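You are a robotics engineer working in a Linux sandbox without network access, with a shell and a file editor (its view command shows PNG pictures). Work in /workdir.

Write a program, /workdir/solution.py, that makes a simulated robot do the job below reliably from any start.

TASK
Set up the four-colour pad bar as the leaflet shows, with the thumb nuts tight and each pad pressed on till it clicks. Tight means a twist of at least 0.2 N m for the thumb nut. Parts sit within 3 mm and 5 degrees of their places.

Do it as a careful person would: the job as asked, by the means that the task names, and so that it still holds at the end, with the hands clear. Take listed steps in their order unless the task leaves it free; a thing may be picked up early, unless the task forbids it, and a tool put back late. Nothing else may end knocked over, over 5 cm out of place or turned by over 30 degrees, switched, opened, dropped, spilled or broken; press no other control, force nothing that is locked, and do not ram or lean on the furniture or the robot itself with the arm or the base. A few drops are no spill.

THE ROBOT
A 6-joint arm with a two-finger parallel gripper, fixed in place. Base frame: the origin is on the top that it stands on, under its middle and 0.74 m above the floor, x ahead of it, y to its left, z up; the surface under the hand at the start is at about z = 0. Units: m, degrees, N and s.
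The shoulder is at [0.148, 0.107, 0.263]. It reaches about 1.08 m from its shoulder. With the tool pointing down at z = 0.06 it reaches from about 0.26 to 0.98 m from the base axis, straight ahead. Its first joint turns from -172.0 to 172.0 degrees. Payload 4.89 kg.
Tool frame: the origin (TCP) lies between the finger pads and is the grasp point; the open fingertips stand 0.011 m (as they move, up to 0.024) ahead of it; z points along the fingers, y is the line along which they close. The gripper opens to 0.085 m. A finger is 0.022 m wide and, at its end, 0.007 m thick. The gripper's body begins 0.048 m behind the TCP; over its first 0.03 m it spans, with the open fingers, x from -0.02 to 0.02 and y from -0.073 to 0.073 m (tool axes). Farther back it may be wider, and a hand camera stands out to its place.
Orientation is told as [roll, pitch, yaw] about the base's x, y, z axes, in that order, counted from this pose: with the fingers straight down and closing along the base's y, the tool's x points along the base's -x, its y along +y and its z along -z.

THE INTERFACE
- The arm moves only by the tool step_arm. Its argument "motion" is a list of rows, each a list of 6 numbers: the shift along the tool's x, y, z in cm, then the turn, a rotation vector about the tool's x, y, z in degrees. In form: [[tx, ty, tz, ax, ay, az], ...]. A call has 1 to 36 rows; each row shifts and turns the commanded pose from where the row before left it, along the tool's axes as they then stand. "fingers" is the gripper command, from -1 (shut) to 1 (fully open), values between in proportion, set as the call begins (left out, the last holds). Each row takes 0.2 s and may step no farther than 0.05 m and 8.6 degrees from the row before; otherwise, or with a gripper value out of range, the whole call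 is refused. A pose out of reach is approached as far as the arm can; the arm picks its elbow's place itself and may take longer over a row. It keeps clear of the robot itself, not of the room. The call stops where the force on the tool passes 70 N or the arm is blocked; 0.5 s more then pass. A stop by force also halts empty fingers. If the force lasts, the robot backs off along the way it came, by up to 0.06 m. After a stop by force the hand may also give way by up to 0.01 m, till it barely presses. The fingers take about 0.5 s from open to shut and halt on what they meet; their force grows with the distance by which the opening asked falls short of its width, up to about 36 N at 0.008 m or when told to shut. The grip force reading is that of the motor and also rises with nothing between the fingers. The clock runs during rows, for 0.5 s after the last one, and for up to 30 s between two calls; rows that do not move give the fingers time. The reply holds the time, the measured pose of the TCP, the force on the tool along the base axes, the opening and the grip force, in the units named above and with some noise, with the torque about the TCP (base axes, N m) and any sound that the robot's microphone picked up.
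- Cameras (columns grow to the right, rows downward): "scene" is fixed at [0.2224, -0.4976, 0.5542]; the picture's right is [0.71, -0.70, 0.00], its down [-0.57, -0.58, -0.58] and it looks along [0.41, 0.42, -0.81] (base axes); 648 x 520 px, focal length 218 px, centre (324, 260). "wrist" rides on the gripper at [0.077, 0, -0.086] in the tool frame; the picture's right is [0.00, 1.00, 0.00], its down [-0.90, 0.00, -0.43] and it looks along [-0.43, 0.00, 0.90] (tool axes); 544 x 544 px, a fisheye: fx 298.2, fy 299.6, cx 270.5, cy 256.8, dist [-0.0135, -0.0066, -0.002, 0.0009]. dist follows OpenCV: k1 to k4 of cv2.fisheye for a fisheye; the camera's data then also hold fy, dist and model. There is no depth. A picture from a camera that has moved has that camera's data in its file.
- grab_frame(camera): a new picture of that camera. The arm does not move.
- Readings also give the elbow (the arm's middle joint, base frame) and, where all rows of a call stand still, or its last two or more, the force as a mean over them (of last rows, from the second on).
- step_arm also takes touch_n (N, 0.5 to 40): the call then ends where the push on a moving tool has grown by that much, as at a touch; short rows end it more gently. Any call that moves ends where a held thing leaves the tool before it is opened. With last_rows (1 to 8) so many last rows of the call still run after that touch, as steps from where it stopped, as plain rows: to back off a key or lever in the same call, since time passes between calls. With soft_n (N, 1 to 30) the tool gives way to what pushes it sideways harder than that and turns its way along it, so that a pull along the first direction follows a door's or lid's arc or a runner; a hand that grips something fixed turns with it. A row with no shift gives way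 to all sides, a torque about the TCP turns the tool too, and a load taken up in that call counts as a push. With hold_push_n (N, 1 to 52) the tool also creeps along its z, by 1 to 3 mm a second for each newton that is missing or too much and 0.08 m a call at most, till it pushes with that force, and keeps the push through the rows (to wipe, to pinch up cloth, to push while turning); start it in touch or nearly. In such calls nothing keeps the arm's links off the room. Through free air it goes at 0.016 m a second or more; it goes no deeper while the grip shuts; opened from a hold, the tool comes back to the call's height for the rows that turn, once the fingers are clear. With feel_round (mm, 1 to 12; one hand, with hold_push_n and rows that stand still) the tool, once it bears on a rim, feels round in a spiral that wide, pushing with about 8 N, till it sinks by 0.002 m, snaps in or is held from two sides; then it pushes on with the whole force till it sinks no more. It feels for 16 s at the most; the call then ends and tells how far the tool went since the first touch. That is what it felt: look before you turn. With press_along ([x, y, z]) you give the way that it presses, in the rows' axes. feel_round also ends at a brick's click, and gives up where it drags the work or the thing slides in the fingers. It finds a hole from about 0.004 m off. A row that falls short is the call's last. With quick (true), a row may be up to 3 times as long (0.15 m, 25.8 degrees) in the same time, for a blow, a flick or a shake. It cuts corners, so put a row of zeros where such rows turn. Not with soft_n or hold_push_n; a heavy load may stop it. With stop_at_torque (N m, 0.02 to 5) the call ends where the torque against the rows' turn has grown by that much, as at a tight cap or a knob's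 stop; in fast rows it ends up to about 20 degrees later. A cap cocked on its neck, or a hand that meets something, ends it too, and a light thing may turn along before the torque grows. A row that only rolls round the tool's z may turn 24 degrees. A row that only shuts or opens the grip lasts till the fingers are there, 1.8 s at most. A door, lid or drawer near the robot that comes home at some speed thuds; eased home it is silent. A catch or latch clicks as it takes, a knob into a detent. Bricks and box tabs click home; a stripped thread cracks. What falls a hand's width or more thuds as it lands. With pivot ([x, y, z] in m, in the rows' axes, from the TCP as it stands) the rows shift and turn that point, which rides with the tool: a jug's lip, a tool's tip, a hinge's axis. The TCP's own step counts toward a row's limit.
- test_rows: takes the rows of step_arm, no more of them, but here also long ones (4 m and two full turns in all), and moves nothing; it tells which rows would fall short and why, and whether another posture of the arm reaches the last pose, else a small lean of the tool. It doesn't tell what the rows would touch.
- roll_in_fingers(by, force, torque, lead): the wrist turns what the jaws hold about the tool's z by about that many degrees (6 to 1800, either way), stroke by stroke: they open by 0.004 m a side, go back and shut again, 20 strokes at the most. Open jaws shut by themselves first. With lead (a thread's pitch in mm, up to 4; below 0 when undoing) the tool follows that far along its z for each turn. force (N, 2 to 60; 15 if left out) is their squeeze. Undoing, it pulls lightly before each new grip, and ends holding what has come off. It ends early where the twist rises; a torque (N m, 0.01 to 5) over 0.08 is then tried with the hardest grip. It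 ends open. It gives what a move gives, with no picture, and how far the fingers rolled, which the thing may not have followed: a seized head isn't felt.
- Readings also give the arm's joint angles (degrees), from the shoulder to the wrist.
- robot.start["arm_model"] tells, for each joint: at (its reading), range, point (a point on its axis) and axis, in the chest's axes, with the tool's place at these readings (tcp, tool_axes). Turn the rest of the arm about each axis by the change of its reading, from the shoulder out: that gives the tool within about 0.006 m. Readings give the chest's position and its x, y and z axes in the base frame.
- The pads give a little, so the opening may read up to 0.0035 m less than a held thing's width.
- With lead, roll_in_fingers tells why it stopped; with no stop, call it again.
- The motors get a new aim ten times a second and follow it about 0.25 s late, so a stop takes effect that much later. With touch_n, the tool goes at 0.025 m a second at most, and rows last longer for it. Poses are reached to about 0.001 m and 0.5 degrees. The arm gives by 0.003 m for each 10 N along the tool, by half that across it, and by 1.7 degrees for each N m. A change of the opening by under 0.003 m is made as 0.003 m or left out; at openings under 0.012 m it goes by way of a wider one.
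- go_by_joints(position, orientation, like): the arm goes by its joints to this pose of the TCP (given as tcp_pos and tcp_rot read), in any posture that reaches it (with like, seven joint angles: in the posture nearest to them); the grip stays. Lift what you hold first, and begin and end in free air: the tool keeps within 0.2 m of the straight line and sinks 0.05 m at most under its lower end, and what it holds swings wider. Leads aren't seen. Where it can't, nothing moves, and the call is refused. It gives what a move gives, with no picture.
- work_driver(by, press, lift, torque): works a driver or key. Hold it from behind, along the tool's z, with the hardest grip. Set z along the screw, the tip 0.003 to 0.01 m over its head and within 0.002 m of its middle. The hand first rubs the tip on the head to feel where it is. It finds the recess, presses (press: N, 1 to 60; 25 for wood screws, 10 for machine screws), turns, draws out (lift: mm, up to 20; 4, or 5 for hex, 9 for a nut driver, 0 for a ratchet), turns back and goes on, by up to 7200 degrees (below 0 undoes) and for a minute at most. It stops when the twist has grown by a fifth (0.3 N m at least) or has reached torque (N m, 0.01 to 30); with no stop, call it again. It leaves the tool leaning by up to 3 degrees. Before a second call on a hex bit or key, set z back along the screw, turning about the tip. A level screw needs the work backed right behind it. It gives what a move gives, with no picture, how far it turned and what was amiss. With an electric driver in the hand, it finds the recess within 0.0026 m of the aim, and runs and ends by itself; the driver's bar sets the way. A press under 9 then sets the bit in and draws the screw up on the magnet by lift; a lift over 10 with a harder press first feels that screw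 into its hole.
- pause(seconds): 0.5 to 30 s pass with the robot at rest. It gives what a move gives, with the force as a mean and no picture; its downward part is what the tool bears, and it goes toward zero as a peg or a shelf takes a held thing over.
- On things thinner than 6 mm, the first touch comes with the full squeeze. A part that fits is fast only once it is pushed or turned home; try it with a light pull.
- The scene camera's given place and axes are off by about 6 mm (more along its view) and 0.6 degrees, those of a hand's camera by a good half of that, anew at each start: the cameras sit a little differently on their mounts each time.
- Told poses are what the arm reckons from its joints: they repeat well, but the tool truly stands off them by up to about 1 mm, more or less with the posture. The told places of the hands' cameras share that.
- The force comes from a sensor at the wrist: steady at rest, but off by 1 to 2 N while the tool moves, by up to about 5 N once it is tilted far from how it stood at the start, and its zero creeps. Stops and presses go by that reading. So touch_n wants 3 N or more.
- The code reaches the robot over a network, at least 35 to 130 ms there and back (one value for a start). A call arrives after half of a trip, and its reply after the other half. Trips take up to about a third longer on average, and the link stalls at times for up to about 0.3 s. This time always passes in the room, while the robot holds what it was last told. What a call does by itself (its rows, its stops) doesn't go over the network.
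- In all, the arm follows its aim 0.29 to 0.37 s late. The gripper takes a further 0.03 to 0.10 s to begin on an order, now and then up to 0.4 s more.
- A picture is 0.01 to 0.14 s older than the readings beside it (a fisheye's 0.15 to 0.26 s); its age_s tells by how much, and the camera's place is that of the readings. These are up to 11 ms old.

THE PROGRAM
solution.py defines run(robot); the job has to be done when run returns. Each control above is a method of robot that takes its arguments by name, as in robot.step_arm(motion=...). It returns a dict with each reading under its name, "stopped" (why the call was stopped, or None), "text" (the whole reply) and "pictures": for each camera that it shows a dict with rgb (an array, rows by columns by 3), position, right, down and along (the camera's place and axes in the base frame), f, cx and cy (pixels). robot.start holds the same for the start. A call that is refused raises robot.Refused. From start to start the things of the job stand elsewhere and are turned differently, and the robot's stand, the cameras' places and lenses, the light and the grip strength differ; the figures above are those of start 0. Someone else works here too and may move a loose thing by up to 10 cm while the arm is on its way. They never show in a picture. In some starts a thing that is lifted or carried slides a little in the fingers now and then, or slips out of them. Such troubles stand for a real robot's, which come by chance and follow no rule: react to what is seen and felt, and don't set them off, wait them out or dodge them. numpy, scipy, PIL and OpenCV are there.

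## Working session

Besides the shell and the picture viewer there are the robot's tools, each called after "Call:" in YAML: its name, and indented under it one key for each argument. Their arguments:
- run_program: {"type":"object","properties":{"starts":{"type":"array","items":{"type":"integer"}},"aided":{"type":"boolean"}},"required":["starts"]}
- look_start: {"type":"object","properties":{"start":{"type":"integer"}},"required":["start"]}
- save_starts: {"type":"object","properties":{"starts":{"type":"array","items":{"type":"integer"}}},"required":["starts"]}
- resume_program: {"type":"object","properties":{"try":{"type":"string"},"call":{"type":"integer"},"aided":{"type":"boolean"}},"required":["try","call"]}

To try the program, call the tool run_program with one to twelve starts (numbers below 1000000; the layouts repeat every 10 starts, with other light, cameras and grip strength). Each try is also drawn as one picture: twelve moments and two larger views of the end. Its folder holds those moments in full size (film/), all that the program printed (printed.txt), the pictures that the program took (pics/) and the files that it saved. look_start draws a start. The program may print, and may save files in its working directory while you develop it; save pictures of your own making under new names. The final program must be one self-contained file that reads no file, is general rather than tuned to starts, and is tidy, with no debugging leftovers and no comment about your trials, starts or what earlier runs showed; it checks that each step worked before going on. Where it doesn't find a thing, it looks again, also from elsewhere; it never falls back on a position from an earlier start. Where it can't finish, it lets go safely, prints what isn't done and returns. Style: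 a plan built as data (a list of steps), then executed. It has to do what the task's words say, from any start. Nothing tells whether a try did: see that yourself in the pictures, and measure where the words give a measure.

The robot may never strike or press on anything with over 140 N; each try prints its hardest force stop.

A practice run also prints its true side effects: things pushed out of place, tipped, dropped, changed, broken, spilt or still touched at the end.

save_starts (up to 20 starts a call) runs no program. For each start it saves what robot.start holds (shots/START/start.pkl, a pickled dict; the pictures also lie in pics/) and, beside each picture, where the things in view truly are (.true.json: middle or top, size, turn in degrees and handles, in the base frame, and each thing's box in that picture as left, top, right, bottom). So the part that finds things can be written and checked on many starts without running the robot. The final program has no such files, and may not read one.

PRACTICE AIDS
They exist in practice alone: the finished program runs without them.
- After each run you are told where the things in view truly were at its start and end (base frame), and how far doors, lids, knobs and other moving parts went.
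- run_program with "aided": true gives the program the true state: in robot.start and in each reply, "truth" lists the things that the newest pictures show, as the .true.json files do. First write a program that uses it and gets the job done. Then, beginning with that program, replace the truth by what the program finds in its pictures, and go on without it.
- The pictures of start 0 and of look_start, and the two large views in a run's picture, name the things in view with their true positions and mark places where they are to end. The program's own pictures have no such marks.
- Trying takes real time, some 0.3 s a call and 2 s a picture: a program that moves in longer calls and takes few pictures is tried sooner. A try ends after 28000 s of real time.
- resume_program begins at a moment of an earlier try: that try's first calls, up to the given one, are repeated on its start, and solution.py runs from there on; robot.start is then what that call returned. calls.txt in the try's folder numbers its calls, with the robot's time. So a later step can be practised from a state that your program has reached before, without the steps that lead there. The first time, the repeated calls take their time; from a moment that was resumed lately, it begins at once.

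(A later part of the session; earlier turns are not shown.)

Call:
run_program:
  starts: [3,9,13,8,21,24]

```text
start 3: the program ran to its end; ended at 1780 s after 1112 calls; force stops 0; side effects: none; picture: runs/026_start3/film.png
truly, at the start (base frame, m): spacer block middle [0.259, -0.196, 0.004], turned 14.0 degrees; pad holder middle [0.455, -0.703, 0.009], turned -151.0 degrees; spacer block middle [-0.04, -0.258, 0.01], turned -50.0 degrees; pad holder middle [0.632, -0.781, 0.009], turned 119.0 degrees; spacer block middle [0.136, -0.421, 0.006], turned -79.0 degrees; pad holder middle [0.593, -0.61, 0.009], turned 21.0 degrees; spacer block middle [0.132, -0.566, 0.008], turned -151.0 degrees; pad holder middle [0.367, -0.597, 0.009], turned 6.0 degrees; thumb nut middle [0.196, -0.271, 0.007], turned -72.0 degrees; silicone pad middle [0.206, -0.511, 0.02], turned -76.0 degrees; thumb nut middle [0.276, -0.666, 0.007], turned -6.0 degrees; silicone pad middle [0.384, -0.739, 0.022], turned 150.0 degrees; thumb nut middle [0.307, -0.709, 0.007], turned -4.0 degrees; silicone pad middle [0.387, -0.339, 0.026], turned -167.0 degrees; thumb nut middle [0.006, -0.388, 0.007], turned 117.0 degrees; silicone pad middle [0.409, -0.824, 0.024], turned 26.0 degrees
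truly, at the end (base frame, m): spacer block middle [0.271, -0.333, 0.028], turned -45.0 degrees; pad holder middle [0.271, -0.333, 0.041], turned -45.0 degrees; spacer block middle [0.329, -0.391, 0.034], turned -45.0 degrees; pad holder middle [0.445, -0.507, 0.049], turned -45.0 degrees; spacer block middle [0.387, -0.449, 0.03], turned -45.0 degrees; pad holder middle [0.387, -0.449, 0.045], turned -45.0 degrees; spacer block middle [0.445, -0.507, 0.032], turned -45.0 degrees; pad holder middle [0.329, -0.391, 0.053], turned -45.0 degrees; thumb nut middle [0.363, -0.472, 0.052], turned -157.0 degrees; silicone pad middle [0.288, -0.317, 0.07], turned 68.0 degrees; thumb nut middle [0.247, -0.356, 0.048], turned -97.0 degrees; silicone pad middle [0.346, -0.375, 0.076], turned 84.0 degrees; thumb nut middle [0.305, -0.414, 0.06], turned -111.0 degrees; silicone pad middle [0.404, -0.433, 0.072], turned -179.0 degrees; thumb nut middle [0.421, -0.53, 0.056], turned 28.0 degrees; silicone pad middle [0.462, -0.491, 0.074], turned -36.0 degrees
The pad bar is set up: every nut is tight and every pad has clicked.

start 9: the program ran to its end; ended at 1390 s after 513 calls; force stops 0; side effects: none; picture: runs/026_start9/film.png
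truly, at the start (base frame, m): spacer block middle [0.323, -0.117, 0.004], turned -14.0 degrees; pad holder middle [0.801, -0.672, 0.009], turned 28.0 degrees; spacer block middle [0.225, -0.365, 0.01], turned -58.0 degrees; pad holder middle [0.658, -0.689, 0.009], turned 124.0 degrees; spacer block middle [0.408, -0.038, 0.006], turned 92.0 degrees; pad holder middle [0.761, -0.516, 0.009], turned -170.0 degrees; spacer block middle [0.182, -0.262, 0.008], turned 139.0 degrees; pad holder middle [0.613, -0.578, 0.009], turned 115.0 degrees; thumb nut middle [0.524, -0.608, 0.007], turned 141.0 degrees; silicone pad middle [0.556, -0.677, 0.02], turned -59.0 degrees; thumb nut middle [0.362, -0.327, 0.007], turned -59.0 degrees; silicone pad middle [0.642, -0.372, 0.022], turned 107.0 degrees; thumb nut middle [0.41, -0.576, 0.007], turned -156.0 degrees; silicone pad middle [0.353, -0.423, 0.026], turned 150.0 degrees; thumb nut middle [0.328, -0.554, 0.007], turned -139.0 degrees; silicone pad middle [0.468, -0.523, 0.024], turned -102.0 degrees
truly, at the end (base frame, m): spacer block middle [0.412, -0.262, 0.028], turned -45.0 degrees; pad holder middle [0.586, -0.436, 0.049], turned -45.0 degrees; spacer block middle [0.471, -0.321, 0.034], turned -45.0 degrees; pad holder middle [0.528, -0.378, 0.045], turned -45.0 degrees; spacer block middle [0.529, -0.379, 0.03], turned -45.0 degrees; pad holder middle [0.412, -0.262, 0.041], turned -45.0 degrees; spacer block middle [0.586, -0.437, 0.032], turned -45.0 degrees; pad holder middle [0.47, -0.321, 0.053], turned -45.0 degrees; thumb nut middle [0.447, -0.344, 0.06], turned 42.0 degrees; silicone pad middle [0.429, -0.246, 0.07], turned 93.0 degrees; thumb nut middle [0.563, -0.46, 0.056], turned 100.0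 degrees; silicone pad middle [0.486, -0.304, 0.076], turned 95.0 degrees; thumb nut middle [0.389, -0.286, 0.048], turned 115.0 degrees; silicone pad middle [0.545, -0.362, 0.072], turned 84.0 degrees; thumb nut middle [0.505, -0.402, 0.052], turned 135.0 degrees; silicone pad middle [0.603, -0.42, 0.074], turned -177.0 degrees
The pad bar is set up: every nut is tight and every pad has clicked.

start 13: the program ran to its end; ended at 1428 s after 822 calls; force stops 0; side effects: none; picture: runs/026_start13/film.png
truly, at the start (base frame, m): spacer block middle [0.259, -0.196, 0.004], turned 14.0 degrees; pad holder middle [0.455, -0.703, 0.009], turned -151.0 degrees; spacer block middle [-0.04, -0.258, 0.01], turned -50.0 degrees; pad holder middle [0.632, -0.781, 0.009], turned 119.0 degrees; spacer block middle [0.136, -0.421, 0.006], turned -79.0 degrees; pad holder middle [0.593, -0.61, 0.009], turned 21.0 degrees; spacer block middle [0.132, -0.566, 0.008], turned -151.0 degrees; pad holder middle [0.367, -0.597, 0.009], turned 6.0 degrees; thumb nut middle [0.196, -0.271, 0.007], turned -72.0 degrees; silicone pad middle [0.206, -0.511, 0.02], turned -76.0 degrees; thumb nut middle [0.276, -0.666, 0.007], turned -6.0 degrees; silicone pad middle [0.384, -0.739, 0.022], turned 150.0 degrees; thumb nut middle [0.307, -0.709, 0.007], turned -4.0 degrees; silicone pad middle [0.387, -0.339, 0.026], turned -167.0 degrees; thumb nut middle [0.006, -0.388, 0.007], turned 117.0 degrees; silicone pad middle [0.409, -0.824, 0.024], turned 26.0 degrees
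truly, at the end (base frame, m): spacer block middle [0.27, -0.333, 0.028], turned -45.0 degrees; pad holder middle [0.271, -0.333, 0.041], turned -45.0 degrees; spacer block middle [0.329, -0.392, 0.034], turned -45.0 degrees; pad holder middle [0.445, -0.507, 0.049], turned -45.0 degrees; spacer block middle [0.387, -0.449, 0.03], turned -45.0 degrees; pad holder middle [0.386, -0.449, 0.045], turned -45.0 degrees; spacer block middle [0.444, -0.508, 0.032], turned -45.0 degrees; pad holder middle [0.328, -0.391, 0.053], turned -45.0 degrees; thumb nut middle [0.363, -0.472, 0.052], turned -159.0 degrees; silicone pad middle [0.287, -0.316, 0.07], turned 60.0 degrees; thumb nut middle [0.247, -0.356, 0.048], turned -93.0 degrees; silicone pad middle [0.344, -0.375, 0.076], turned 83.0 degrees; thumb nut middle [0.305, -0.414, 0.06], turned -91.0 degrees; silicone pad middle [0.402, -0.433, 0.072], turned -156.0 degrees; thumb nut middle [0.421, -0.53, 0.056], turned 10.0 degrees; silicone pad middle [0.461, -0.49, 0.074], turned -31.0 degrees
The pad bar is set up: every nut is tight and every pad has clicked.

start 8: the program ran to its end; ended at 1733 s after 771 calls; force stops 0; side effects: none; picture: runs/026_start8/film.png
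truly, at the start (base frame, m): spacer block middle [0.608, -0.651, 0.004], turned -47.0 degrees; pad holder middle [0.253, -0.133, 0.009], turned 124.0 degrees; spacer block middle [0.642, -0.429, 0.01], turned 59.0 degrees; pad holder middle [0.489, -0.288, 0.009], turned -133.0 degrees; spacer block middle [0.476, -0.502, 0.006], turned -146.0 degrees; pad holder middle [0.132, -0.433, 0.009], turned -149.0 degrees; spacer block middle [0.666, -0.743, 0.008], turned -38.0 degrees; pad holder middle [0.39, -0.202, 0.009], turned -28.0 degrees; thumb nut middle [0.252, -0.517, 0.007], turned -136.0 degrees; silicone pad middle [0.327, -0.314, 0.02], turned 142.0 degrees; thumb nut middle [0.465, -0.35, 0.007], turned -84.0 degrees; silicone pad middle [0.292, -0.617, 0.022], turned 154.0 degrees; thumb nut middle [0.169, -0.313, 0.007], turned -50.0 degrees; silicone pad middle [0.526, -0.427, 0.026], turned -170.0 degrees; thumb nut middle [0.35, -0.701, 0.007], turned -61.0 degrees; silicone pad middle [0.424, -0.392, 0.024], turned -132.0 degrees
truly, at the end (base frame, m): spacer block middle [0.437, -0.586, 0.028], turned 135.0 degrees; pad holder middle [0.263, -0.412, 0.049], turned 135.0 degrees; spacer block middle [0.379, -0.528, 0.034], turned 135.0 degrees; pad holder middle [0.437, -0.586, 0.041], turned 135.0 degrees; spacer block middle [0.321, -0.47, 0.03], turned 135.0 degrees; pad holder middle [0.379, -0.528, 0.053], turned 135.0 degrees; spacer block middle [0.263, -0.412, 0.032], turned 135.0 degrees; pad holder middle [0.321, -0.47, 0.045], turned 135.0 degrees; thumb nut middle [0.286, -0.389, 0.056], turned 30.0 degrees; silicone pad middle [0.421, -0.603, 0.07], turned -61.0 degrees; thumb nut middle [0.402, -0.505, 0.06], turned -156.0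 degrees; silicone pad middle [0.362, -0.545, 0.076], turned -141.0 degrees; thumb nut middle [0.344, -0.447, 0.052], turned -124.0 degrees; silicone pad middle [0.305, -0.487, 0.072], turned 121.0 degrees; thumb nut middle [0.46, -0.563, 0.048], turned -151.0 degrees; silicone pad middle [0.247, -0.429, 0.074], turned 147.0 degrees
The pad bar is set up: every nut is tight and every pad has clicked.

start 21: the program ran to its end; ended at 1352 s after 510 calls; force stops 0; side effects: none; picture: runs/026_start21/film.png
truly, at the start (base frame, m): spacer block middle [0.364, -0.13, 0.004], turned 71.0 degrees; pad holder middle [0.897, -0.19, 0.009], turned 60.0 degrees; spacer block middle [0.421, -0.283, 0.01], turned -50.0 degrees; pad holder middle [1.028, -0.227, 0.009], turned 0.0 degrees; spacer block middle [0.229, -0.023, 0.006], turned -25.0 degrees; pad holder middle [0.618, -0.192, 0.009], turned 87.0 degrees; spacer block middle [0.229, -0.25, 0.008], turned -4.0 degrees; pad holder middle [0.94, -0.019, 0.009], turned 144.0 degrees; thumb nut middle [0.55, -0.296, 0.007], turned -87.0 degrees; silicone pad middle [0.736, -0.296, 0.02], turned -75.0 degrees; thumb nut middle [0.748, -0.198, 0.007], turned 59.0 degrees; silicone pad middle [0.807, -0.051, 0.022], turned -104.0 degrees; thumb nut middle [0.64, -0.349, 0.007], turned -86.0 degrees; silicone pad middle [0.617, -0.274, 0.026], turned -44.0 degrees; thumb nut middle [0.63, -0.02, 0.007], turned 16.0 degrees; silicone pad middle [0.418, 0.003, 0.024], turned -151.0 degrees
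truly, at the end (base frame, m): spacer block middle [0.477, -0.094, 0.028], turned 0.0 degrees; pad holder middle [0.559, -0.095, 0.053], turned 0.0 degrees; spacer block middle [0.559, -0.095, 0.034], turned 0.0 degrees; pad holder middle [0.723, -0.095, 0.049], turned 0.0 degrees; spacer block middle [0.641, -0.094, 0.03], turned 0.0 degrees; pad holder middle [0.641, -0.095, 0.045], turned 0.0 degrees; spacer block middle [0.723, -0.094, 0.032], turned 0.0 degrees; pad holder middle [0.477, -0.094, 0.041], turned 0.0 degrees; thumb nut middle [0.559, -0.127, 0.06], turned -160.0 degrees; silicone pad middle [0.477, -0.071, 0.07], turned -146.0 degrees; thumb nut middle [0.477, -0.127, 0.048], turned -28.0 degrees; silicone pad middle [0.559, -0.071, 0.076], turned 172.0 degrees; thumb nut middle [0.641, -0.127, 0.052], turned -159.0 degrees; silicone pad middle [0.641, -0.071, 0.072], turned -92.0 degrees; thumb nut middle [0.723, -0.127, 0.056], turned -14.0 degrees; silicone pad middle [0.723, -0.071, 0.074], turned 157.0 degrees
The pad bar is set up: every nut is tight and every pad has clicked.

start 24: the program ran to its end; ended at 1404 s after 523 calls; force stops 1, the hardest at 70 N; side effects: none; picture: runs/026_start24/film.png
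truly, at the start (base frame, m): spacer block middle [0.555, 0.02, 0.004], turned -33.0 degrees; pad holder middle [0.673, -0.341, 0.009], turned 100.0 degrees; spacer block middle [0.22, -0.303, 0.01], turned 44.0 degrees; pad holder middle [0.844, -0.334, 0.009], turned 74.0 degrees; spacer block middle [0.384, -0.107, 0.006], turned 3.0 degrees; pad holder middle [1.061, -0.198, 0.009], turned -32.0 degrees; spacer block middle [0.474, -0.253, 0.008], turned -159.0 degrees; pad holder middle [0.833, -0.024, 0.009], turned 112.0 degrees; thumb nut middle [0.387, -0.212, 0.007], turned 156.0 degrees; silicone pad middle [0.835, -0.225, 0.02], turned -153.0 degrees; thumb nut middle [0.453, 0.049, 0.007], turned -34.0 degrees; silicone pad middle [0.945, -0.288, 0.022], turned -157.0 degrees; thumb nut middle [0.564, -0.268, 0.007], turned -79.0 degrees; silicone pad middle [0.269, -0.129, 0.026], turned 1.0 degrees; thumb nut middle [0.431, -0.001, 0.007], turned -81.0 degrees; silicone pad middle [0.627, -0.211, 0.024], turned -93.0 degrees
truly, at the end (base frame, m): spacer block middle [0.476, -0.094, 0.028], turned 0.0 degrees; pad holder middle [0.477, -0.094, 0.041], turned 0.0 degrees; spacer block middle [0.559, -0.094, 0.034], turned 0.0 degrees; pad holder middle [0.641, -0.094, 0.045], turned 0.0 degrees; spacer block middle [0.641, -0.094, 0.03], turned 0.0 degrees; pad holder middle [0.723, -0.094, 0.049], turned 0.0 degrees; spacer block middle [0.723, -0.094, 0.032], turned 0.0 degrees; pad holder middle [0.559, -0.094, 0.053], turned 0.0 degrees; thumb nut middle [0.641, -0.127, 0.052], turned 84.0 degrees; silicone pad middle [0.477, -0.071, 0.07], turned 174.0 degrees; thumb nut middle [0.559, -0.127, 0.06], turned -140.0 degrees; silicone pad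 middle [0.559, -0.071, 0.076], turned 138.0 degrees; thumb nut middle [0.477, -0.127, 0.048], turned -157.0 degrees; silicone pad middle [0.64, -0.071, 0.072], turned -43.0 degrees; thumb nut middle [0.723, -0.127, 0.056], turned -144.0 degrees; silicone pad middle [0.722, -0.071, 0.074], turned -153.0 degrees
The pad bar is set up: every nut is tight and every pad has clicked.
```

```bash
cd /workdir; for s in 3 9 13 8 21 24; do echo "#### $s"; grep -n "SETBACK\|RELOCATE\|DRAG\|any way up\|gone\|SLID\|stopped" runs/026_start$s/log.txt | grep -v "torque asked" | cut -c1-260; done
```

```text
#### 3
18:  . DRAG red spacer [-0.04 -0.26  0.01] [ 0.18 -0.05  0.  ] tilt 125.0
23:    t180 [0.1436, -0.3067, 0.1109] F [-0.8 -0.3 -0.3] T [0.05, -0.12, -0.02] gap 0.03 0.1 {} stopped in row 5: the held thing left the tool; the commanded pose is now the measured one
25:  . SETBACK stopped in row 5: the held thing left the tool; the commanded pose is now the measured one
26:  . any way up red spacer [ 149.02 -309.34    9.6 ] 0.311 1.901
28:    t251 [0.1493, -0.3091, 0.1084] F [-1.5  0.6 -0.2] T [-0.07, -0.22, -0.01] gap 0.03 0.0 {} stopped in row 5: the held thing left the tool; the commanded pose is now the measured one
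30:  . SETBACK stopped in row 5: the held thing left the tool; the commanded pose is now the measured one
31:  . any way up red spacer [ 147.7  -309.79    9.81] 0.255 1.882
60:  . gone nut [ 0.31 -0.71  0.01]
79:    t469 [0.5941, -0.6104, 0.044] F [-1.37 -0.35 -0.38] T [0.02, -0.18, -0.02] gap 0.03 0.1 {} stopped in row 3: the held thing left the tool; the commanded pose is now the measured one
80:  . SETBACK stopped in row 3: the held thing left the tool; the commanded pose is now the measured one
81:  . any way up holder [ 594.43 -609.89    5.25] 1.551 1.926
89:  . DRAG holder [ 0.63 -0.78  0.  ] [-0.06  0.1   0.  ] tilt 155.0
101:  . any way up nut [ 307.85 -708.36    6.11] 0.489 1.937
103:    t666 [0.2759, -0.6649, 0.1031] F [-0.1 -0.7 -1. ] T [0.13, -0.02, -0.02] gap 0.0135 0.1 {} stopped in row 4: the held thing left the tool; the commanded pose is now the measured one
105:  . SETBACK stopped in row 4: the held thing left the tool; the commanded pose is now the measured one
106:  . any way up nut [ 276.43 -664.78    5.96] 0.811 1.91
159:  . RELOCATE nut [ 0.01 -0.39  0.01] lean 0.0 to 0.0 tilt 160.0 2.069
179:  . RELOCATE green pad [ 0.21 -0.51  0.02] lean 97.0 to 14.0 tilt 124.0 2.575
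203:  . RELOCATE blue pad [ 0.39 -0.34  0.03] lean 0.0 to 0.0 tilt 170.0 1.166
#### 9
60:  . RELOCATE holder [ 0.8  -0.67  0.  ] lean 0.0 to 0.0 tilt 152.0 3.391
135:  . RELOCATE green pad [ 0.56 -0.68  0.02] lean 97.0 to 45.0 tilt 166.0 5.374
139:  . SETBACK the green pad does not lie as it was thought to
140:  . any way up green pad [ 498.86 -633.13   27.97] 0.552 1.904
#### 13
18:  . DRAG red spacer [-0.04 -0.26  0.01] [ 0.18 -0.05  0.  ] tilt 125.0
71:  . DRAG holder [ 0.63 -0.78  0.  ] [-0.06  0.1   0.  ] tilt 155.0
132:  . any way up nut [   6.02 -387.35    6.09] 1.423 1.821
133:  . RELOCATE nut [ 0.01 -0.39  0.01] lean 0.0 to 0.0 tilt 160.0 2.055
152:  . RELOCATE green pad [ 0.21 -0.51  0.02] lean 97.0 to 14.0 tilt 124.0 2.575
174:  . RELOCATE blue pad [ 0.39 -0.34  0.03] lean 0.0 to 0.0 tilt 170.0 1.169
#### 8
11:  . SETBACK the fingers met something on the way to the green spacer
13:  . any way up green spacer [ 586.71 -602.34    3.42] 0.131 1.933
35:  . DRAG yellow spacer [ 0.67 -0.74  0.01] [-0.05  0.1   0.  ] tilt 165.0
52:  . SLID
57:  . SLID
70:  . RELOCATE holder [ 0.25 -0.13  0.  ] lean 0.0 to 0.0 tilt 152.0 3.037
157:  . RELOCATE green pad [ 0.33 -0.31  0.02] lean 97.0 to 14.0 tilt 159.0 2.23
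188:    t1306 [0.2963, -0.6114, 0.1108] F [-0.5  1.3  0.6] T [-0.16, -0.06, -0.01] gap 0.0315 0.1 {} stopped in row 6: the held thing left the tool; the commanded pose is now the measured one
190:  . SETBACK stopped in row 6: the held thing left the tool; the commanded pose is now the measured one
191:  . any way up red pad [ 244.42 -771.92   39.69] 118.044 0.6
192:  . any way up red pad [-182.11 -374.6    22.37] 153.855 0.406
193:  . any way up red pad [-194.92 -381.61   22.56] 153.509 0.342
194:  . any way up red pad [ 365.92 -621.63   20.33] 155.094 1.863
195:  . RELOCATE red pad [ 0.37 -0.62  0.02] lean 155.094 to 155.094 tilt 158.61 1.075
199:  . RELOCATE red pad [ 0.55 -0.52  0.02] lean 155.086 to 90.0 tilt 173.0 0.616
202:  . RELOCATE red pad [ 0.55 -0.52  0.02] lean 90.101 to 14.0 tilt 166.0 1.937
#### 21
24:  . RELOCATE blue spacer [ 0.23 -0.02  0.01] lean 0.0 to 0.0 tilt 130.0 4.454
89:  . DRAG holder [ 1.03 -0.23  0.  ] [-0.14  0.04  0.  ] tilt 155.0
166:  . RELOCATE green pad [ 0.74 -0.3   0.02] lean 97.0 to 14.0 tilt 159.0 2.502
#### 24
60:  . DRAG holder [ 1.06 -0.2   0.  ] [-0.16  0.04  0.  ] tilt 145.0
83:    t570 [0.4769, -0.1267, 0.0711] F [ 0.2 -1.1 -1.4] T [-0.08, 0.03, 0.11] gap 0.0255 43.8 {} stopped: the force on the tool passed its limit at 70 N (the readings are from after the stop); the commanded pose is now the measured one fingers rolled: 377.0 s
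85:  . SETBACK the nut does not get tight
141:  . RELOCATE green pad [ 0.83 -0.22  0.02] lean 97.0 to 14.0 tilt 159.0 2.278
157:  . RELOCATE red pad [ 0.94 -0.29  0.02] lean 0.0 to 0.0 tilt 170.0 1.206
170:  . RELOCATE blue pad [ 0.27 -0.13  0.03] lean 0.0 to 0.0 tilt 160.0 1.687
```

View /workdir/runs/026_start24/film.png

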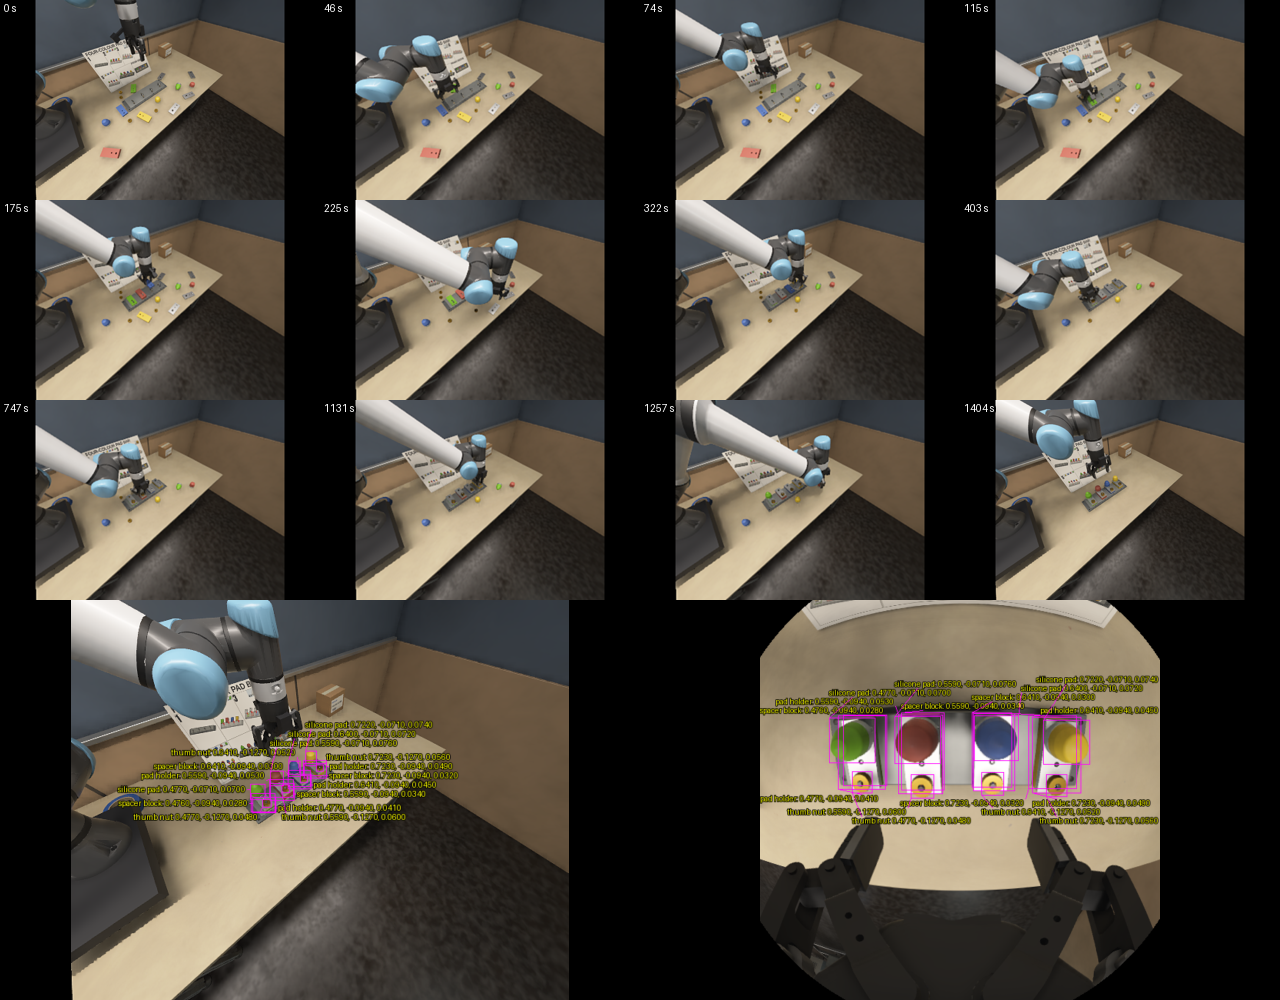

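```bash
cd /workdir && sed -n 74,100p runs/026_start24/log.txt | cut -c1-520; echo; sed -n 7,16p runs/026_start8/log.txt | cut -c1-300; echo; sed -n 133,146p runs/026_start9/log.txt | cut -c1-300; grep -h "sank" runs/026_start*/log.txt | cut -c1-150 | awk '{printf "%s/%s ", $3,$4}'
```

```text
    t403 [0.4767, -0.1255, 0.0771] F [ 0.1 -0.2  1.3] T [-0.03, -0.09, -0.02] gap 0.0255 44.2 {'touch_n': 4} TOUCH
  . left 7.653 of 15.0 off [0.3  0.08] 0 [ 0.1 -0.2  1.3]
  . in hand [-0.   -0.1   0.16] [ 0.16  0.16 -0.  ] 0.989 0.966 0.025
  . inspect [-0.11 -0.03  7.01] 0.935 1.0
  . holder [-0.66 -0.37] [0.   0.   0.04]
    t471 [0.4767, -0.1262, 0.0684] F [-0.07  0.45  0.62] T [-0.08, 0.02, -0.01] gap 0.038 0.1 {} fingers rolled: 900.0 strokes: 7
  . sank 4.1 900.0 None
    t535 [0.477, -0.1272, 0.0691] F [0.02 0.37 0.87] T [-0.08, 0.03, -0.01] gap 0.038 0.0 {} fingers rolled: 900.0 strokes: 7
  . sank 3.4 900.0 None
    t570 [0.4769, -0.1267, 0.0711] F [ 0.2 -1.1 -1.4] T [-0.08, 0.03, 0.11] gap 0.0255 43.8 {} stopped: the force on the tool passed its limit at 70 N (the readings are from after the stop); the commanded pose is now the measured one fingers rolled: 377.0 strokes: 4
  . sank 1.4 377.0 the force on the tool passed its limit at 70 N (the readings are from after the stop); the commanded pose is now the measured one
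  . SETBACK the nut does not get tight
  . inspect [-0.09 -0.07 -0.3 ] 0.903 1.0
  . holder [-0.51 -0.43] [0.   0.   0.06]
    t593 [0.4769, -0.1262, 0.0725] F [-0.03  0.2   0.68] T [-0.05, 0.03, 0.0] gap 0.0373 0.1 {} fingers rolled: 0.0 strokes: 2 stopped: the twist at the wrist rose to the torque asked for
  . sank -0.0 0.0 the twist at the wrist rose to the torque asked for
  . inspect [-0.14 -0.06 -0.36] 0.785 1.0
  . holder [-0.7  -0.36] [0.   0.   0.08]
  . == nut red 595.1
  . gripped [-0.21 -0.02  0.12] 0.965 0.999 0.025
  . in hand [ 0.   -0.05  0.05] [0.08 0.17 0.  ] 0.942 0.977 0.025
    t616 [0.5588, -0.1267, 0.0888] F [-0.2  0.4  1.7] T [-0.06, 0.03, 0.01] gap 0.0239 39.5 {'touch_n': 4} TOUCH
  . left 7.675 of 15.0 off [ 0.15 -0.47] 0 [-0.2  0.4  1.7]
  . in hand [-0.   -0.07  0.91] [0. 0. 0.] 0.952 0.977 0.024
  . inspect [-0.16 -0.02  7.01] 0.879 1.0
  . holder [-0.73 -0.16] [0.   0.   0.17]
    t682 [0.5589, -0.1266, 0.0811] F [-0.34  0.13  0.47] T [-0.02, 0.0, -0.01] gap 0.0357 0.1 {} fingers rolled: 900.0 strokes: 7

  . yellow station [-0.08  0.  ] 0.857
  . ['green spacer', 'red spacer', 'blue spacer', 'yellow spacer', 'green pad', 'red pad', 'blue pad', 'yellow pad', 'nut', 'nut', 'nut', 'nut', 'holder', 'holder', 'holder', 'holder']
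  . == green spacer green 86.9
  . agree [ 0.07 -0.42 -2.3 ] [-0.28 -0.02 -0.04]
  . SETBACK the fingers met something on the way to the green spacer
  . agree [-0.32  0.92  2.4 ] [0.2 0.1 0. ]
  . any way up green spacer [ 586.71 -602.34    3.42] 0.131 1.933
  . gripped [1.06 0.19 0.51] 0.914 0.935 0.042
  . in hand [ 0.   -0.01  0.07] [0.   0.13 0.  ] 0.992 0.914 0.042
    t182 [0.4362, -0.5864, 0.0485] F [-0.9  0.   1.4] T [0.04, -0.11, 0.04] gap 0.0422 27.2 {'touch_n': 4} TOUCH

  . holder [-0.26 -0.07] [0.   0.   0.07]
  . == green pad green 1146.9
  . RELOCATE green pad [ 0.56 -0.68  0.02] lean 97.0 to 45.0 tilt 166.0 5.374
  . gripped [0.77 0.26 0.61] 0.632 0.932 0.039
    t1169 [0.5023, -0.6342, 0.0313] F [-0.5  0.2  1.9] T [-0.07, 0.03, 0.04] gap 0.0389 22.1 {'touch_n': 4} TOUCH
  . look green pad [-9.25  0.6  -0.  ] 0.161 0.166
  . SETBACK the green pad does not lie as it was thought to
  . any way up green pad [ 498.86 -633.13   27.97] 0.552 1.904
  . agree [ 0.6  -1.44 -0.  ] [-0.   -0.1  -0.47]
  . gripped [-0.8   0.19 -1.12] 0.93 0.999 0.043
  . in hand [-0.   -0.   -0.07] [0.12 0.16 0.  ] 0.939 0.938 0.043
    t1252 [0.4296, -0.2451, 0.0707] F [-1.6 -2.2 -2.4] T [-0.1, -0.05, 0.04] gap 0.0429 25.1 {'touch_n': 4} TOUCH
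  . left 6.114 of 8.0 off [ 0.17 -0.3 ] 0 [-1.6 -2.2 -2.4]
  . in hand [0.   0.02 0.05] [0.12 0.15 0.  ] 0.983 0.938 0.043
4.4/900.0 3.6/900.0 1.8/392.0 2.5/900.0 5.0/900.0 1.7/382.0 3.5/900.0 3.3/900.0 0.3/382.0 2.3/900.0 2.7/900.0 1.0/372.0 3.7/900.0 2.6/900.0 2.2/418.0 3.5/900.0 2.8/900.0 1.5/380.0 3.9/900.0 3.0/900.0 0.9/380.0 2.5/900.0 2.5/900.0 1.0/395.0 4.1/900.0 3.4/900.0 1.4/377.0 -0.0/0.0 3.4/900.0 3.0/900.0 1.3/380.0 3.0/900.0 3.7/900.0 0.5/380.0 3.0/900.0 2.9/900.0 1.1/395.0 3.2/900.0 3.6/900.0 1.9/391.0 3.5/900.0 4.1/900.0 1.9/408.0 1.9/900.0 2.9/900.0 0.3/382.0 2.7/900.0 2.1/900.0 1.4/397.0 2.4/900.0 1.4/900.0 1.2/396.0 3.8/900.0 2.4/900.0 0.8/397.0 3.9/900.0 3.8/900.0 1.2/380.0 3.5/900.0 2.9/900.0 1.3/406.0 3.1/900.0 4.2/900.0 1.3/395.0 3.3/900.0 4.6/900.0 1.4/385.0 1.9/900.0 2.8/900.0 1.1/385.0 2.2/900.0 3.7/900.0 1.0/360.0 
```

Call:
run_program:
  starts: [20,22,25,26,27,31,34,39]

```text
start 20: the simulator could not run this start; take another

start 22: the program ran to its end; ended at 2673 s after 1070 calls; force stops 0; side effects: none; picture: runs/027_start22/film.png
truly, at the start (base frame, m): spacer block middle [0.284, -0.164, 0.004], turned -82.0 degrees; pad holder middle [0.76, -0.189, 0.009], turned 179.0 degrees; spacer block middle [0.462, -0.255, 0.01], turned -52.0 degrees; pad holder middle [0.861, -0.008, 0.009], turned -179.0 degrees; spacer block middle [0.272, -0.028, 0.006], turned 3.0 degrees; pad holder middle [0.654, -0.168, 0.009], turned 39.0 degrees; spacer block middle [0.331, -0.28, 0.008], turned 21.0 degrees; pad holder middle [0.996, -0.112, 0.009], turned -82.0 degrees; thumb nut middle [0.398, 0.112, 0.007], turned -20.0 degrees; silicone pad middle [0.841, -0.132, 0.02], turned 132.0 degrees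; thumb nut middle [0.319, 0.069, 0.007], turned -91.0 degrees; silicone pad middle [0.459, -0.157, 0.022], turned 166.0 degrees; thumb nut middle [0.393, 0.031, 0.007], turned -155.0 degrees; silicone pad middle [0.354, -0.034, 0.026], turned 157.0 degrees; thumb nut middle [0.973, -0.28, 0.007], turned 105.0 degrees; silicone pad middle [0.619, -0.285, 0.024], turned 44.0 degrees
truly, at the end (base frame, m): spacer block middle [0.478, -0.044, 0.028], turned 0.0 degrees; pad holder middle [0.559, -0.044, 0.053], turned 0.0 degrees; spacer block middle [0.559, -0.044, 0.034], turned 0.0 degrees; pad holder middle [0.478, -0.044, 0.041], turned 0.0 degrees; spacer block middle [0.641, -0.044, 0.03], turned 0.0 degrees; pad holder middle [0.642, -0.044, 0.045], turned 0.0 degrees; spacer block middle [0.723, -0.045, 0.032], turned 0.0 degrees; pad holder middle [0.724, -0.044, 0.049], turned 0.0 degrees; thumb nut middle [0.723, -0.077, 0.056], turned 17.0 degrees; silicone pad middle [0.478, -0.021, 0.07], turned -176.0 degrees; thumb nut middle [0.559, -0.077, 0.06], turned 129.0 degrees; silicone pad middle [0.559, -0.021, 0.076], turned 122.0 degrees; thumb nut middle [0.477, -0.077, 0.048], turned 102.0 degrees; silicone pad middle [0.642, -0.021, 0.072], turned 104.0 degrees; thumb nut middle [0.641, -0.077, 0.052], turned 17.0 degrees; silicone pad middle [0.724, -0.02, 0.074], turned 13.0 degrees
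The pad bar is set up: every nut is tight and every pad has clicked.

start 25: the program ran to its end; ended at 1470 s after 571 calls; force stops 0; side effects: none; picture: runs/027_start25/film.png
truly, at the start (base frame, m): spacer block middle [0.089, 0.347, 0.004], turned 114.0 degrees; pad holder middle [0.222, 0.652, 0.009], turned -95.0 degrees; spacer block middle [0.329, 0.453, 0.01], turned -146.0 degrees; pad holder middle [0.164, 0.945, 0.009], turned 143.0 degrees; spacer block middle [0.072, 0.251, 0.006], turned 58.0 degrees; pad holder middle [0.041, 0.841, 0.009], turned -127.0 degrees; spacer block middle [0.239, 0.28, 0.008], turned -9.0 degrees; pad holder middle [0.286, 0.875, 0.009], turned 106.0 degrees; thumb nut middle [0.009, 0.478, 0.007], turned 120.0 degrees; silicone pad middle [0.201, 0.556, 0.02], turned -81.0 degrees; thumb nut middle [0.016, 0.644, 0.007], turned 144.0 degrees; silicone pad middle [0.182, 0.763, 0.022], turned -98.0 degrees; thumb nut middle [0.243, 0.719, 0.007], turned 133.0 degrees; silicone pad middle [0.201, 0.422, 0.026], turned 14.0 degrees; thumb nut middle [0.296, 0.557, 0.007], turned -44.0 degrees; silicone pad middle [0.336, 0.726, 0.024], turned 173.0 degrees
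truly, at the end (base frame, m): spacer block middle [0.095, 0.477, 0.028], turned 90.0 degrees; pad holder middle [0.095, 0.477, 0.041], turned 90.0 degrees; spacer block middle [0.095, 0.559, 0.034], turned 90.0 degrees; pad holder middle [0.095, 0.723, 0.049], turned 90.0 degrees; spacer block middle [0.095, 0.641, 0.03], turned 90.0 degrees; pad holder middle [0.095, 0.559, 0.053], turned 90.0 degrees; spacer block middle [0.095, 0.723, 0.032], turned 90.0 degrees; pad holder middle [0.095, 0.641, 0.045], turned 90.0 degrees; thumb nut middle [0.127, 0.723, 0.056], turned 77.0 degrees; silicone pad middle [0.072, 0.478, 0.07], turned 14.0 degrees; thumb nut middle [0.127, 0.641, 0.052], turned 117.0 degrees; silicone pad middle [0.072, 0.559, 0.076], turned -111.0 degrees; thumb nut middle [0.127, 0.477, 0.048], turned 43.0 degrees; silicone pad middle [0.071, 0.641, 0.072], turned -46.0 degrees; thumb nut middle [0.127, 0.559, 0.06], turned -124.0 degrees; silicone pad middle [0.072, 0.723, 0.074], turned 111.0 degrees
The pad bar is set up: every nut is tight and every pad has clicked.

start 26: the program ran to its end; ended at 1475 s after 557 calls; force stops 0; side effects: none; picture: runs/027_start26/film.png
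truly, at the start (base frame, m): spacer block middle [0.267, -0.266, 0.004], turned -156.0 degrees; pad holder middle [0.642, -0.302, 0.009], turned -1.0 degrees; spacer block middle [0.449, -0.232, 0.01], turned -121.0 degrees; pad holder middle [0.991, -0.212, 0.009], turned -93.0 degrees; spacer block middle [0.355, 0.091, 0.006], turned 19.0 degrees; pad holder middle [0.844, -0.229, 0.009], turned -89.0 degrees; spacer block middle [0.309, -0.138, 0.008], turned -25.0 degrees; pad holder middle [0.935, -0.001, 0.009], turned -77.0 degrees; thumb nut middle [0.546, -0.176, 0.007], turned -125.0 degrees; silicone pad middle [0.563, -0.262, 0.02], turned 18.0 degrees; thumb nut middle [0.483, -0.326, 0.007], turned -27.0 degrees; silicone pad middle [0.735, -0.326, 0.022], turned 79.0 degrees; thumb nut middle [0.364, -0.25, 0.007], turned 173.0 degrees; silicone pad middle [0.398, -0.326, 0.026], turned -4.0 degrees; thumb nut middle [0.661, -0.208, 0.007], turned 174.0 degrees; silicone pad middle [0.746, -0.194, 0.024], turned -82.0 degrees
truly, at the end (base frame, m): spacer block middle [0.477, -0.094, 0.028], turned 0.0 degrees; pad holder middle [0.641, -0.094, 0.045], turned 0.0 degrees; spacer block middle [0.559, -0.095, 0.034], turned 0.0 degrees; pad holder middle [0.724, -0.094, 0.049], turned 0.0 degrees; spacer block middle [0.641, -0.094, 0.03], turned 0.0 degrees; pad holder middle [0.477, -0.094, 0.041], turned 0.0 degrees; spacer block middle [0.723, -0.094, 0.032], turned 0.0 degrees; pad holder middle [0.559, -0.095, 0.053], turned 0.0 degrees; thumb nut middle [0.723, -0.127, 0.056], turned 40.0 degrees; silicone pad middle [0.477, -0.071, 0.07], turned -76.0 degrees; thumb nut middle [0.559, -0.127, 0.06], turned -97.0 degrees; silicone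 pad middle [0.559, -0.071, 0.076], turned 29.0 degrees; thumb nut middle [0.641, -0.127, 0.052], turned 119.0 degrees; silicone pad middle [0.641, -0.07, 0.072], turned -26.0 degrees; thumb nut middle [0.477, -0.127, 0.048], turned 88.0 degrees; silicone pad middle [0.724, -0.07, 0.074], turned -124.0 degrees
The pad bar is set up: every nut is tight and every pad has clicked.

start 27: the program ran to its end; ended at 1492 s after 562 calls; force stops 0; side effects: none; picture: runs/027_start27/film.png
truly, at the start (base frame, m): spacer block middle [0.358, 0.051, 0.004], turned 40.0 degrees; pad holder middle [0.893, -0.282, 0.009], turned -6.0 degrees; spacer block middle [0.39, -0.282, 0.01], turned -140.0 degrees; pad holder middle [1.004, -0.273, 0.009], turned -154.0 degrees; spacer block middle [0.267, -0.038, 0.006], turned -176.0 degrees; pad holder middle [0.793, -0.234, 0.009], turned -79.0 degrees; spacer block middle [0.251, -0.306, 0.008], turned 98.0 degrees; pad holder middle [0.937, -0.037, 0.009], turned 58.0 degrees; thumb nut middle [0.661, -0.195, 0.007], turned -1.0 degrees; silicone pad middle [0.57, 0.002, 0.02], turned 34.0 degrees; thumb nut middle [0.401, -0.074, 0.007], turned 66.0 degrees; silicone pad middle [0.516, -0.276, 0.022], turned 22.0 degrees; thumb nut middle [0.352, -0.177, 0.007], turned 137.0 degrees; silicone pad middle [0.47, -0.187, 0.026], turned 29.0 degrees; thumb nut middle [0.676, -0.243, 0.007], turned -27.0 degrees; silicone pad middle [0.809, -0.014, 0.024], turned -69.0 degrees
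truly, at the end (base frame, m): spacer block middle [0.477, -0.095, 0.028], turned 0.0 degrees; pad holder middle [0.56, -0.094, 0.053], turned 0.0 degrees; spacer block middle [0.559, -0.094, 0.034], turned 0.0 degrees; pad holder middle [0.723, -0.094, 0.049], turned 0.0 degrees; spacer block middle [0.641, -0.095, 0.03], turned 0.0 degrees; pad holder middle [0.477, -0.094, 0.041], turned 0.0 degrees; spacer block middle [0.723, -0.094, 0.032], turned 0.0 degrees; pad holder middle [0.642, -0.094, 0.045], turned 0.0 degrees; thumb nut middle [0.477, -0.127, 0.048], turned -90.0 degrees; silicone pad middle [0.477, -0.071, 0.07], turned -171.0 degrees; thumb nut middle [0.723, -0.127, 0.056], turned -46.0 degrees; silicone pad middle [0.56, -0.071, 0.076], turned -17.0 degrees; thumb nut middle [0.641, -0.127, 0.052], turned 90.0 degrees; silicone pad middle [0.642, -0.071, 0.072], turned 7.0 degrees; thumb nut middle [0.559, -0.127, 0.06], turned -114.0 degrees; silicone pad middle [0.723, -0.071, 0.074], turned -156.0 degrees
The pad bar is set up: every nut is tight and every pad has clicked.

start 31: the program ran to its end; ended at 1674 s after 681 calls; force stops 0; side effects: none; picture: runs/027_start31/film.png
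truly, at the start (base frame, m): spacer block middle [0.364, -0.13, 0.004], turned 71.0 degrees; pad holder middle [0.897, -0.19, 0.009], turned 60.0 degrees; spacer block middle [0.421, -0.283, 0.01], turned -50.0 degrees; pad holder middle [1.028, -0.227, 0.009], turned 0.0 degrees; spacer block middle [0.229, -0.023, 0.006], turned -25.0 degrees; pad holder middle [0.618, -0.192, 0.009], turned 87.0 degrees; spacer block middle [0.229, -0.25, 0.008], turned -4.0 degrees; pad holder middle [0.94, -0.019, 0.009], turned 144.0 degrees; thumb nut middle [0.55, -0.296, 0.007], turned -87.0 degrees; silicone pad middle [0.736, -0.296, 0.02], turned -75.0 degrees; thumb nut middle [0.748, -0.198, 0.007], turned 59.0 degrees; silicone pad middle [0.807, -0.051, 0.022], turned -104.0 degrees; thumb nut middle [0.64, -0.349, 0.007], turned -86.0 degrees; silicone pad middle [0.617, -0.274, 0.026], turned -44.0 degrees; thumb nut middle [0.63, -0.02, 0.007], turned 16.0 degrees; silicone pad middle [0.418, 0.003, 0.024], turned -151.0 degrees
truly, at the end (base frame, m): spacer block middle [0.477, -0.094, 0.028], turned 0.0 degrees; pad holder middle [0.56, -0.094, 0.053], turned 0.0 degrees; spacer block middle [0.559, -0.095, 0.034], turned 0.0 degrees; pad holder middle [0.723, -0.095, 0.049], turned 0.0 degrees; spacer block middle [0.641, -0.094, 0.03], turned 0.0 degrees; pad holder middle [0.641, -0.095, 0.045], turned 0.0 degrees; spacer block middle [0.723, -0.094, 0.032], turned 0.0 degrees; pad holder middle [0.477, -0.095, 0.041], turned 0.0 degrees; thumb nut middle [0.559, -0.127, 0.06], turned -162.0 degrees; silicone pad middle [0.477, -0.071, 0.07], turned -158.0 degrees; thumb nut middle [0.477, -0.127, 0.048], turned -34.0 degrees; silicone pad middle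 [0.56, -0.071, 0.076], turned 167.0 degrees; thumb nut middle [0.641, -0.127, 0.052], turned -162.0 degrees; silicone pad middle [0.641, -0.071, 0.072], turned -102.0 degrees; thumb nut middle [0.723, -0.127, 0.056], turned 4.0 degrees; silicone pad middle [0.723, -0.071, 0.074], turned 176.0 degrees
The pad bar is set up: every nut is tight and every pad has clicked.

start 34: the program ran to its end; ended at 1403 s after 515 calls; force stops 0; side effects: none; picture: runs/027_start34/film.png
truly, at the start (base frame, m): spacer block middle [0.555, 0.021, 0.004], turned -33.0 degrees; pad holder middle [0.673, -0.341, 0.009], turned 100.0 degrees; spacer block middle [0.22, -0.303, 0.01], turned 44.0 degrees; pad holder middle [0.844, -0.334, 0.009], turned 74.0 degrees; spacer block middle [0.384, -0.107, 0.006], turned 3.0 degrees; pad holder middle [1.061, -0.197, 0.009], turned -32.0 degrees; spacer block middle [0.474, -0.253, 0.008], turned -159.0 degrees; pad holder middle [0.833, -0.023, 0.009], turned 112.0 degrees; thumb nut middle [0.388, -0.212, 0.007], turned 156.0 degrees; silicone pad middle [0.836, -0.225, 0.02], turned -153.0 degrees; thumb nut middle [0.453, 0.049, 0.007], turned -34.0 degrees; silicone pad middle [0.945, -0.287, 0.022], turned -157.0 degrees; thumb nut middle [0.564, -0.268, 0.007], turned -79.0 degrees; silicone pad middle [0.269, -0.129, 0.026], turned 1.0 degrees; thumb nut middle [0.431, -0.001, 0.007], turned -81.0 degrees; silicone pad middle [0.627, -0.211, 0.024], turned -92.0 degrees
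truly, at the end (base frame, m): spacer block middle [0.477, -0.094, 0.028], turned 0.0 degrees; pad holder middle [0.477, -0.094, 0.041], turned 0.0 degrees; spacer block middle [0.559, -0.095, 0.034], turned 0.0 degrees; pad holder middle [0.641, -0.094, 0.045], turned 0.0 degrees; spacer block middle [0.641, -0.094, 0.03], turned 0.0 degrees; pad holder middle [0.723, -0.094, 0.049], turned 0.0 degrees; spacer block middle [0.723, -0.094, 0.032], turned 0.0 degrees; pad holder middle [0.559, -0.095, 0.053], turned 0.0 degrees; thumb nut middle [0.641, -0.127, 0.052], turned 88.0 degrees; silicone pad middle [0.477, -0.07, 0.07], turned 159.0 degrees; thumb nut middle [0.559, -0.127, 0.06], turned -136.0 degrees; silicone pad middle [0.559, -0.071, 0.076], turned 115.0 degrees; thumb nut middle [0.477, -0.127, 0.048], turned -159.0 degrees; silicone pad middle [0.641, -0.071, 0.072], turned -49.0 degrees; thumb nut middle [0.723, -0.127, 0.056], turned -137.0 degrees; silicone pad middle [0.723, -0.07, 0.074], turned -148.0 degrees
The pad bar is set up: every nut is tight and every pad has clicked.

start 39: the program ran to its end; ended at 1580 s after 615 calls; force stops 0; side effects: none; picture: runs/027_start39/film.png
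truly, at the start (base frame, m): spacer block middle [0.323, -0.118, 0.004], turned -14.0 degrees; pad holder middle [0.801, -0.672, 0.009], turned 28.0 degrees; spacer block middle [0.225, -0.365, 0.01], turned -58.0 degrees; pad holder middle [0.658, -0.689, 0.009], turned 124.0 degrees; spacer block middle [0.408, -0.038, 0.006], turned 92.0 degrees; pad holder middle [0.761, -0.517, 0.009], turned -170.0 degrees; spacer block middle [0.181, -0.262, 0.008], turned 139.0 degrees; pad holder middle [0.613, -0.578, 0.009], turned 115.0 degrees; thumb nut middle [0.524, -0.608, 0.007], turned 141.0 degrees; silicone pad middle [0.556, -0.678, 0.02], turned -59.0 degrees; thumb nut middle [0.362, -0.327, 0.007], turned -59.0 degrees; silicone pad middle [0.642, -0.372, 0.022], turned 107.0 degrees; thumb nut middle [0.41, -0.576, 0.007], turned -156.0 degrees; silicone pad middle [0.353, -0.423, 0.026], turned 150.0 degrees; thumb nut middle [0.328, -0.554, 0.007], turned -139.0 degrees; silicone pad middle [0.467, -0.523, 0.024], turned -102.0 degrees
truly, at the end (base frame, m): spacer block middle [0.412, -0.263, 0.028], turned -45.0 degrees; pad holder middle [0.585, -0.437, 0.049], turned -45.0 degrees; spacer block middle [0.47, -0.321, 0.034], turned -45.0 degrees; pad holder middle [0.528, -0.379, 0.045], turned -45.0 degrees; spacer block middle [0.528, -0.379, 0.03], turned -45.0 degrees; pad holder middle [0.412, -0.263, 0.041], turned -45.0 degrees; spacer block middle [0.586, -0.437, 0.032], turned -45.0 degrees; pad holder middle [0.47, -0.321, 0.053], turned -45.0 degrees; thumb nut middle [0.563, -0.46, 0.056], turned 150.0 degrees; silicone pad middle [0.428, -0.247, 0.07], turned 99.0 degrees; thumb nut middle [0.505, -0.402, 0.052], turned 104.0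 degrees; silicone pad middle [0.487, -0.304, 0.076], turned 96.0 degrees; thumb nut middle [0.389, -0.286, 0.048], turned 124.0 degrees; silicone pad middle [0.545, -0.363, 0.072], turned 90.0 degrees; thumb nut middle [0.447, -0.344, 0.06], turned 135.0 degrees; silicone pad middle [0.602, -0.42, 0.074], turned -173.0 degrees
The pad bar is set up: every nut is tight and every pad has clicked.
```

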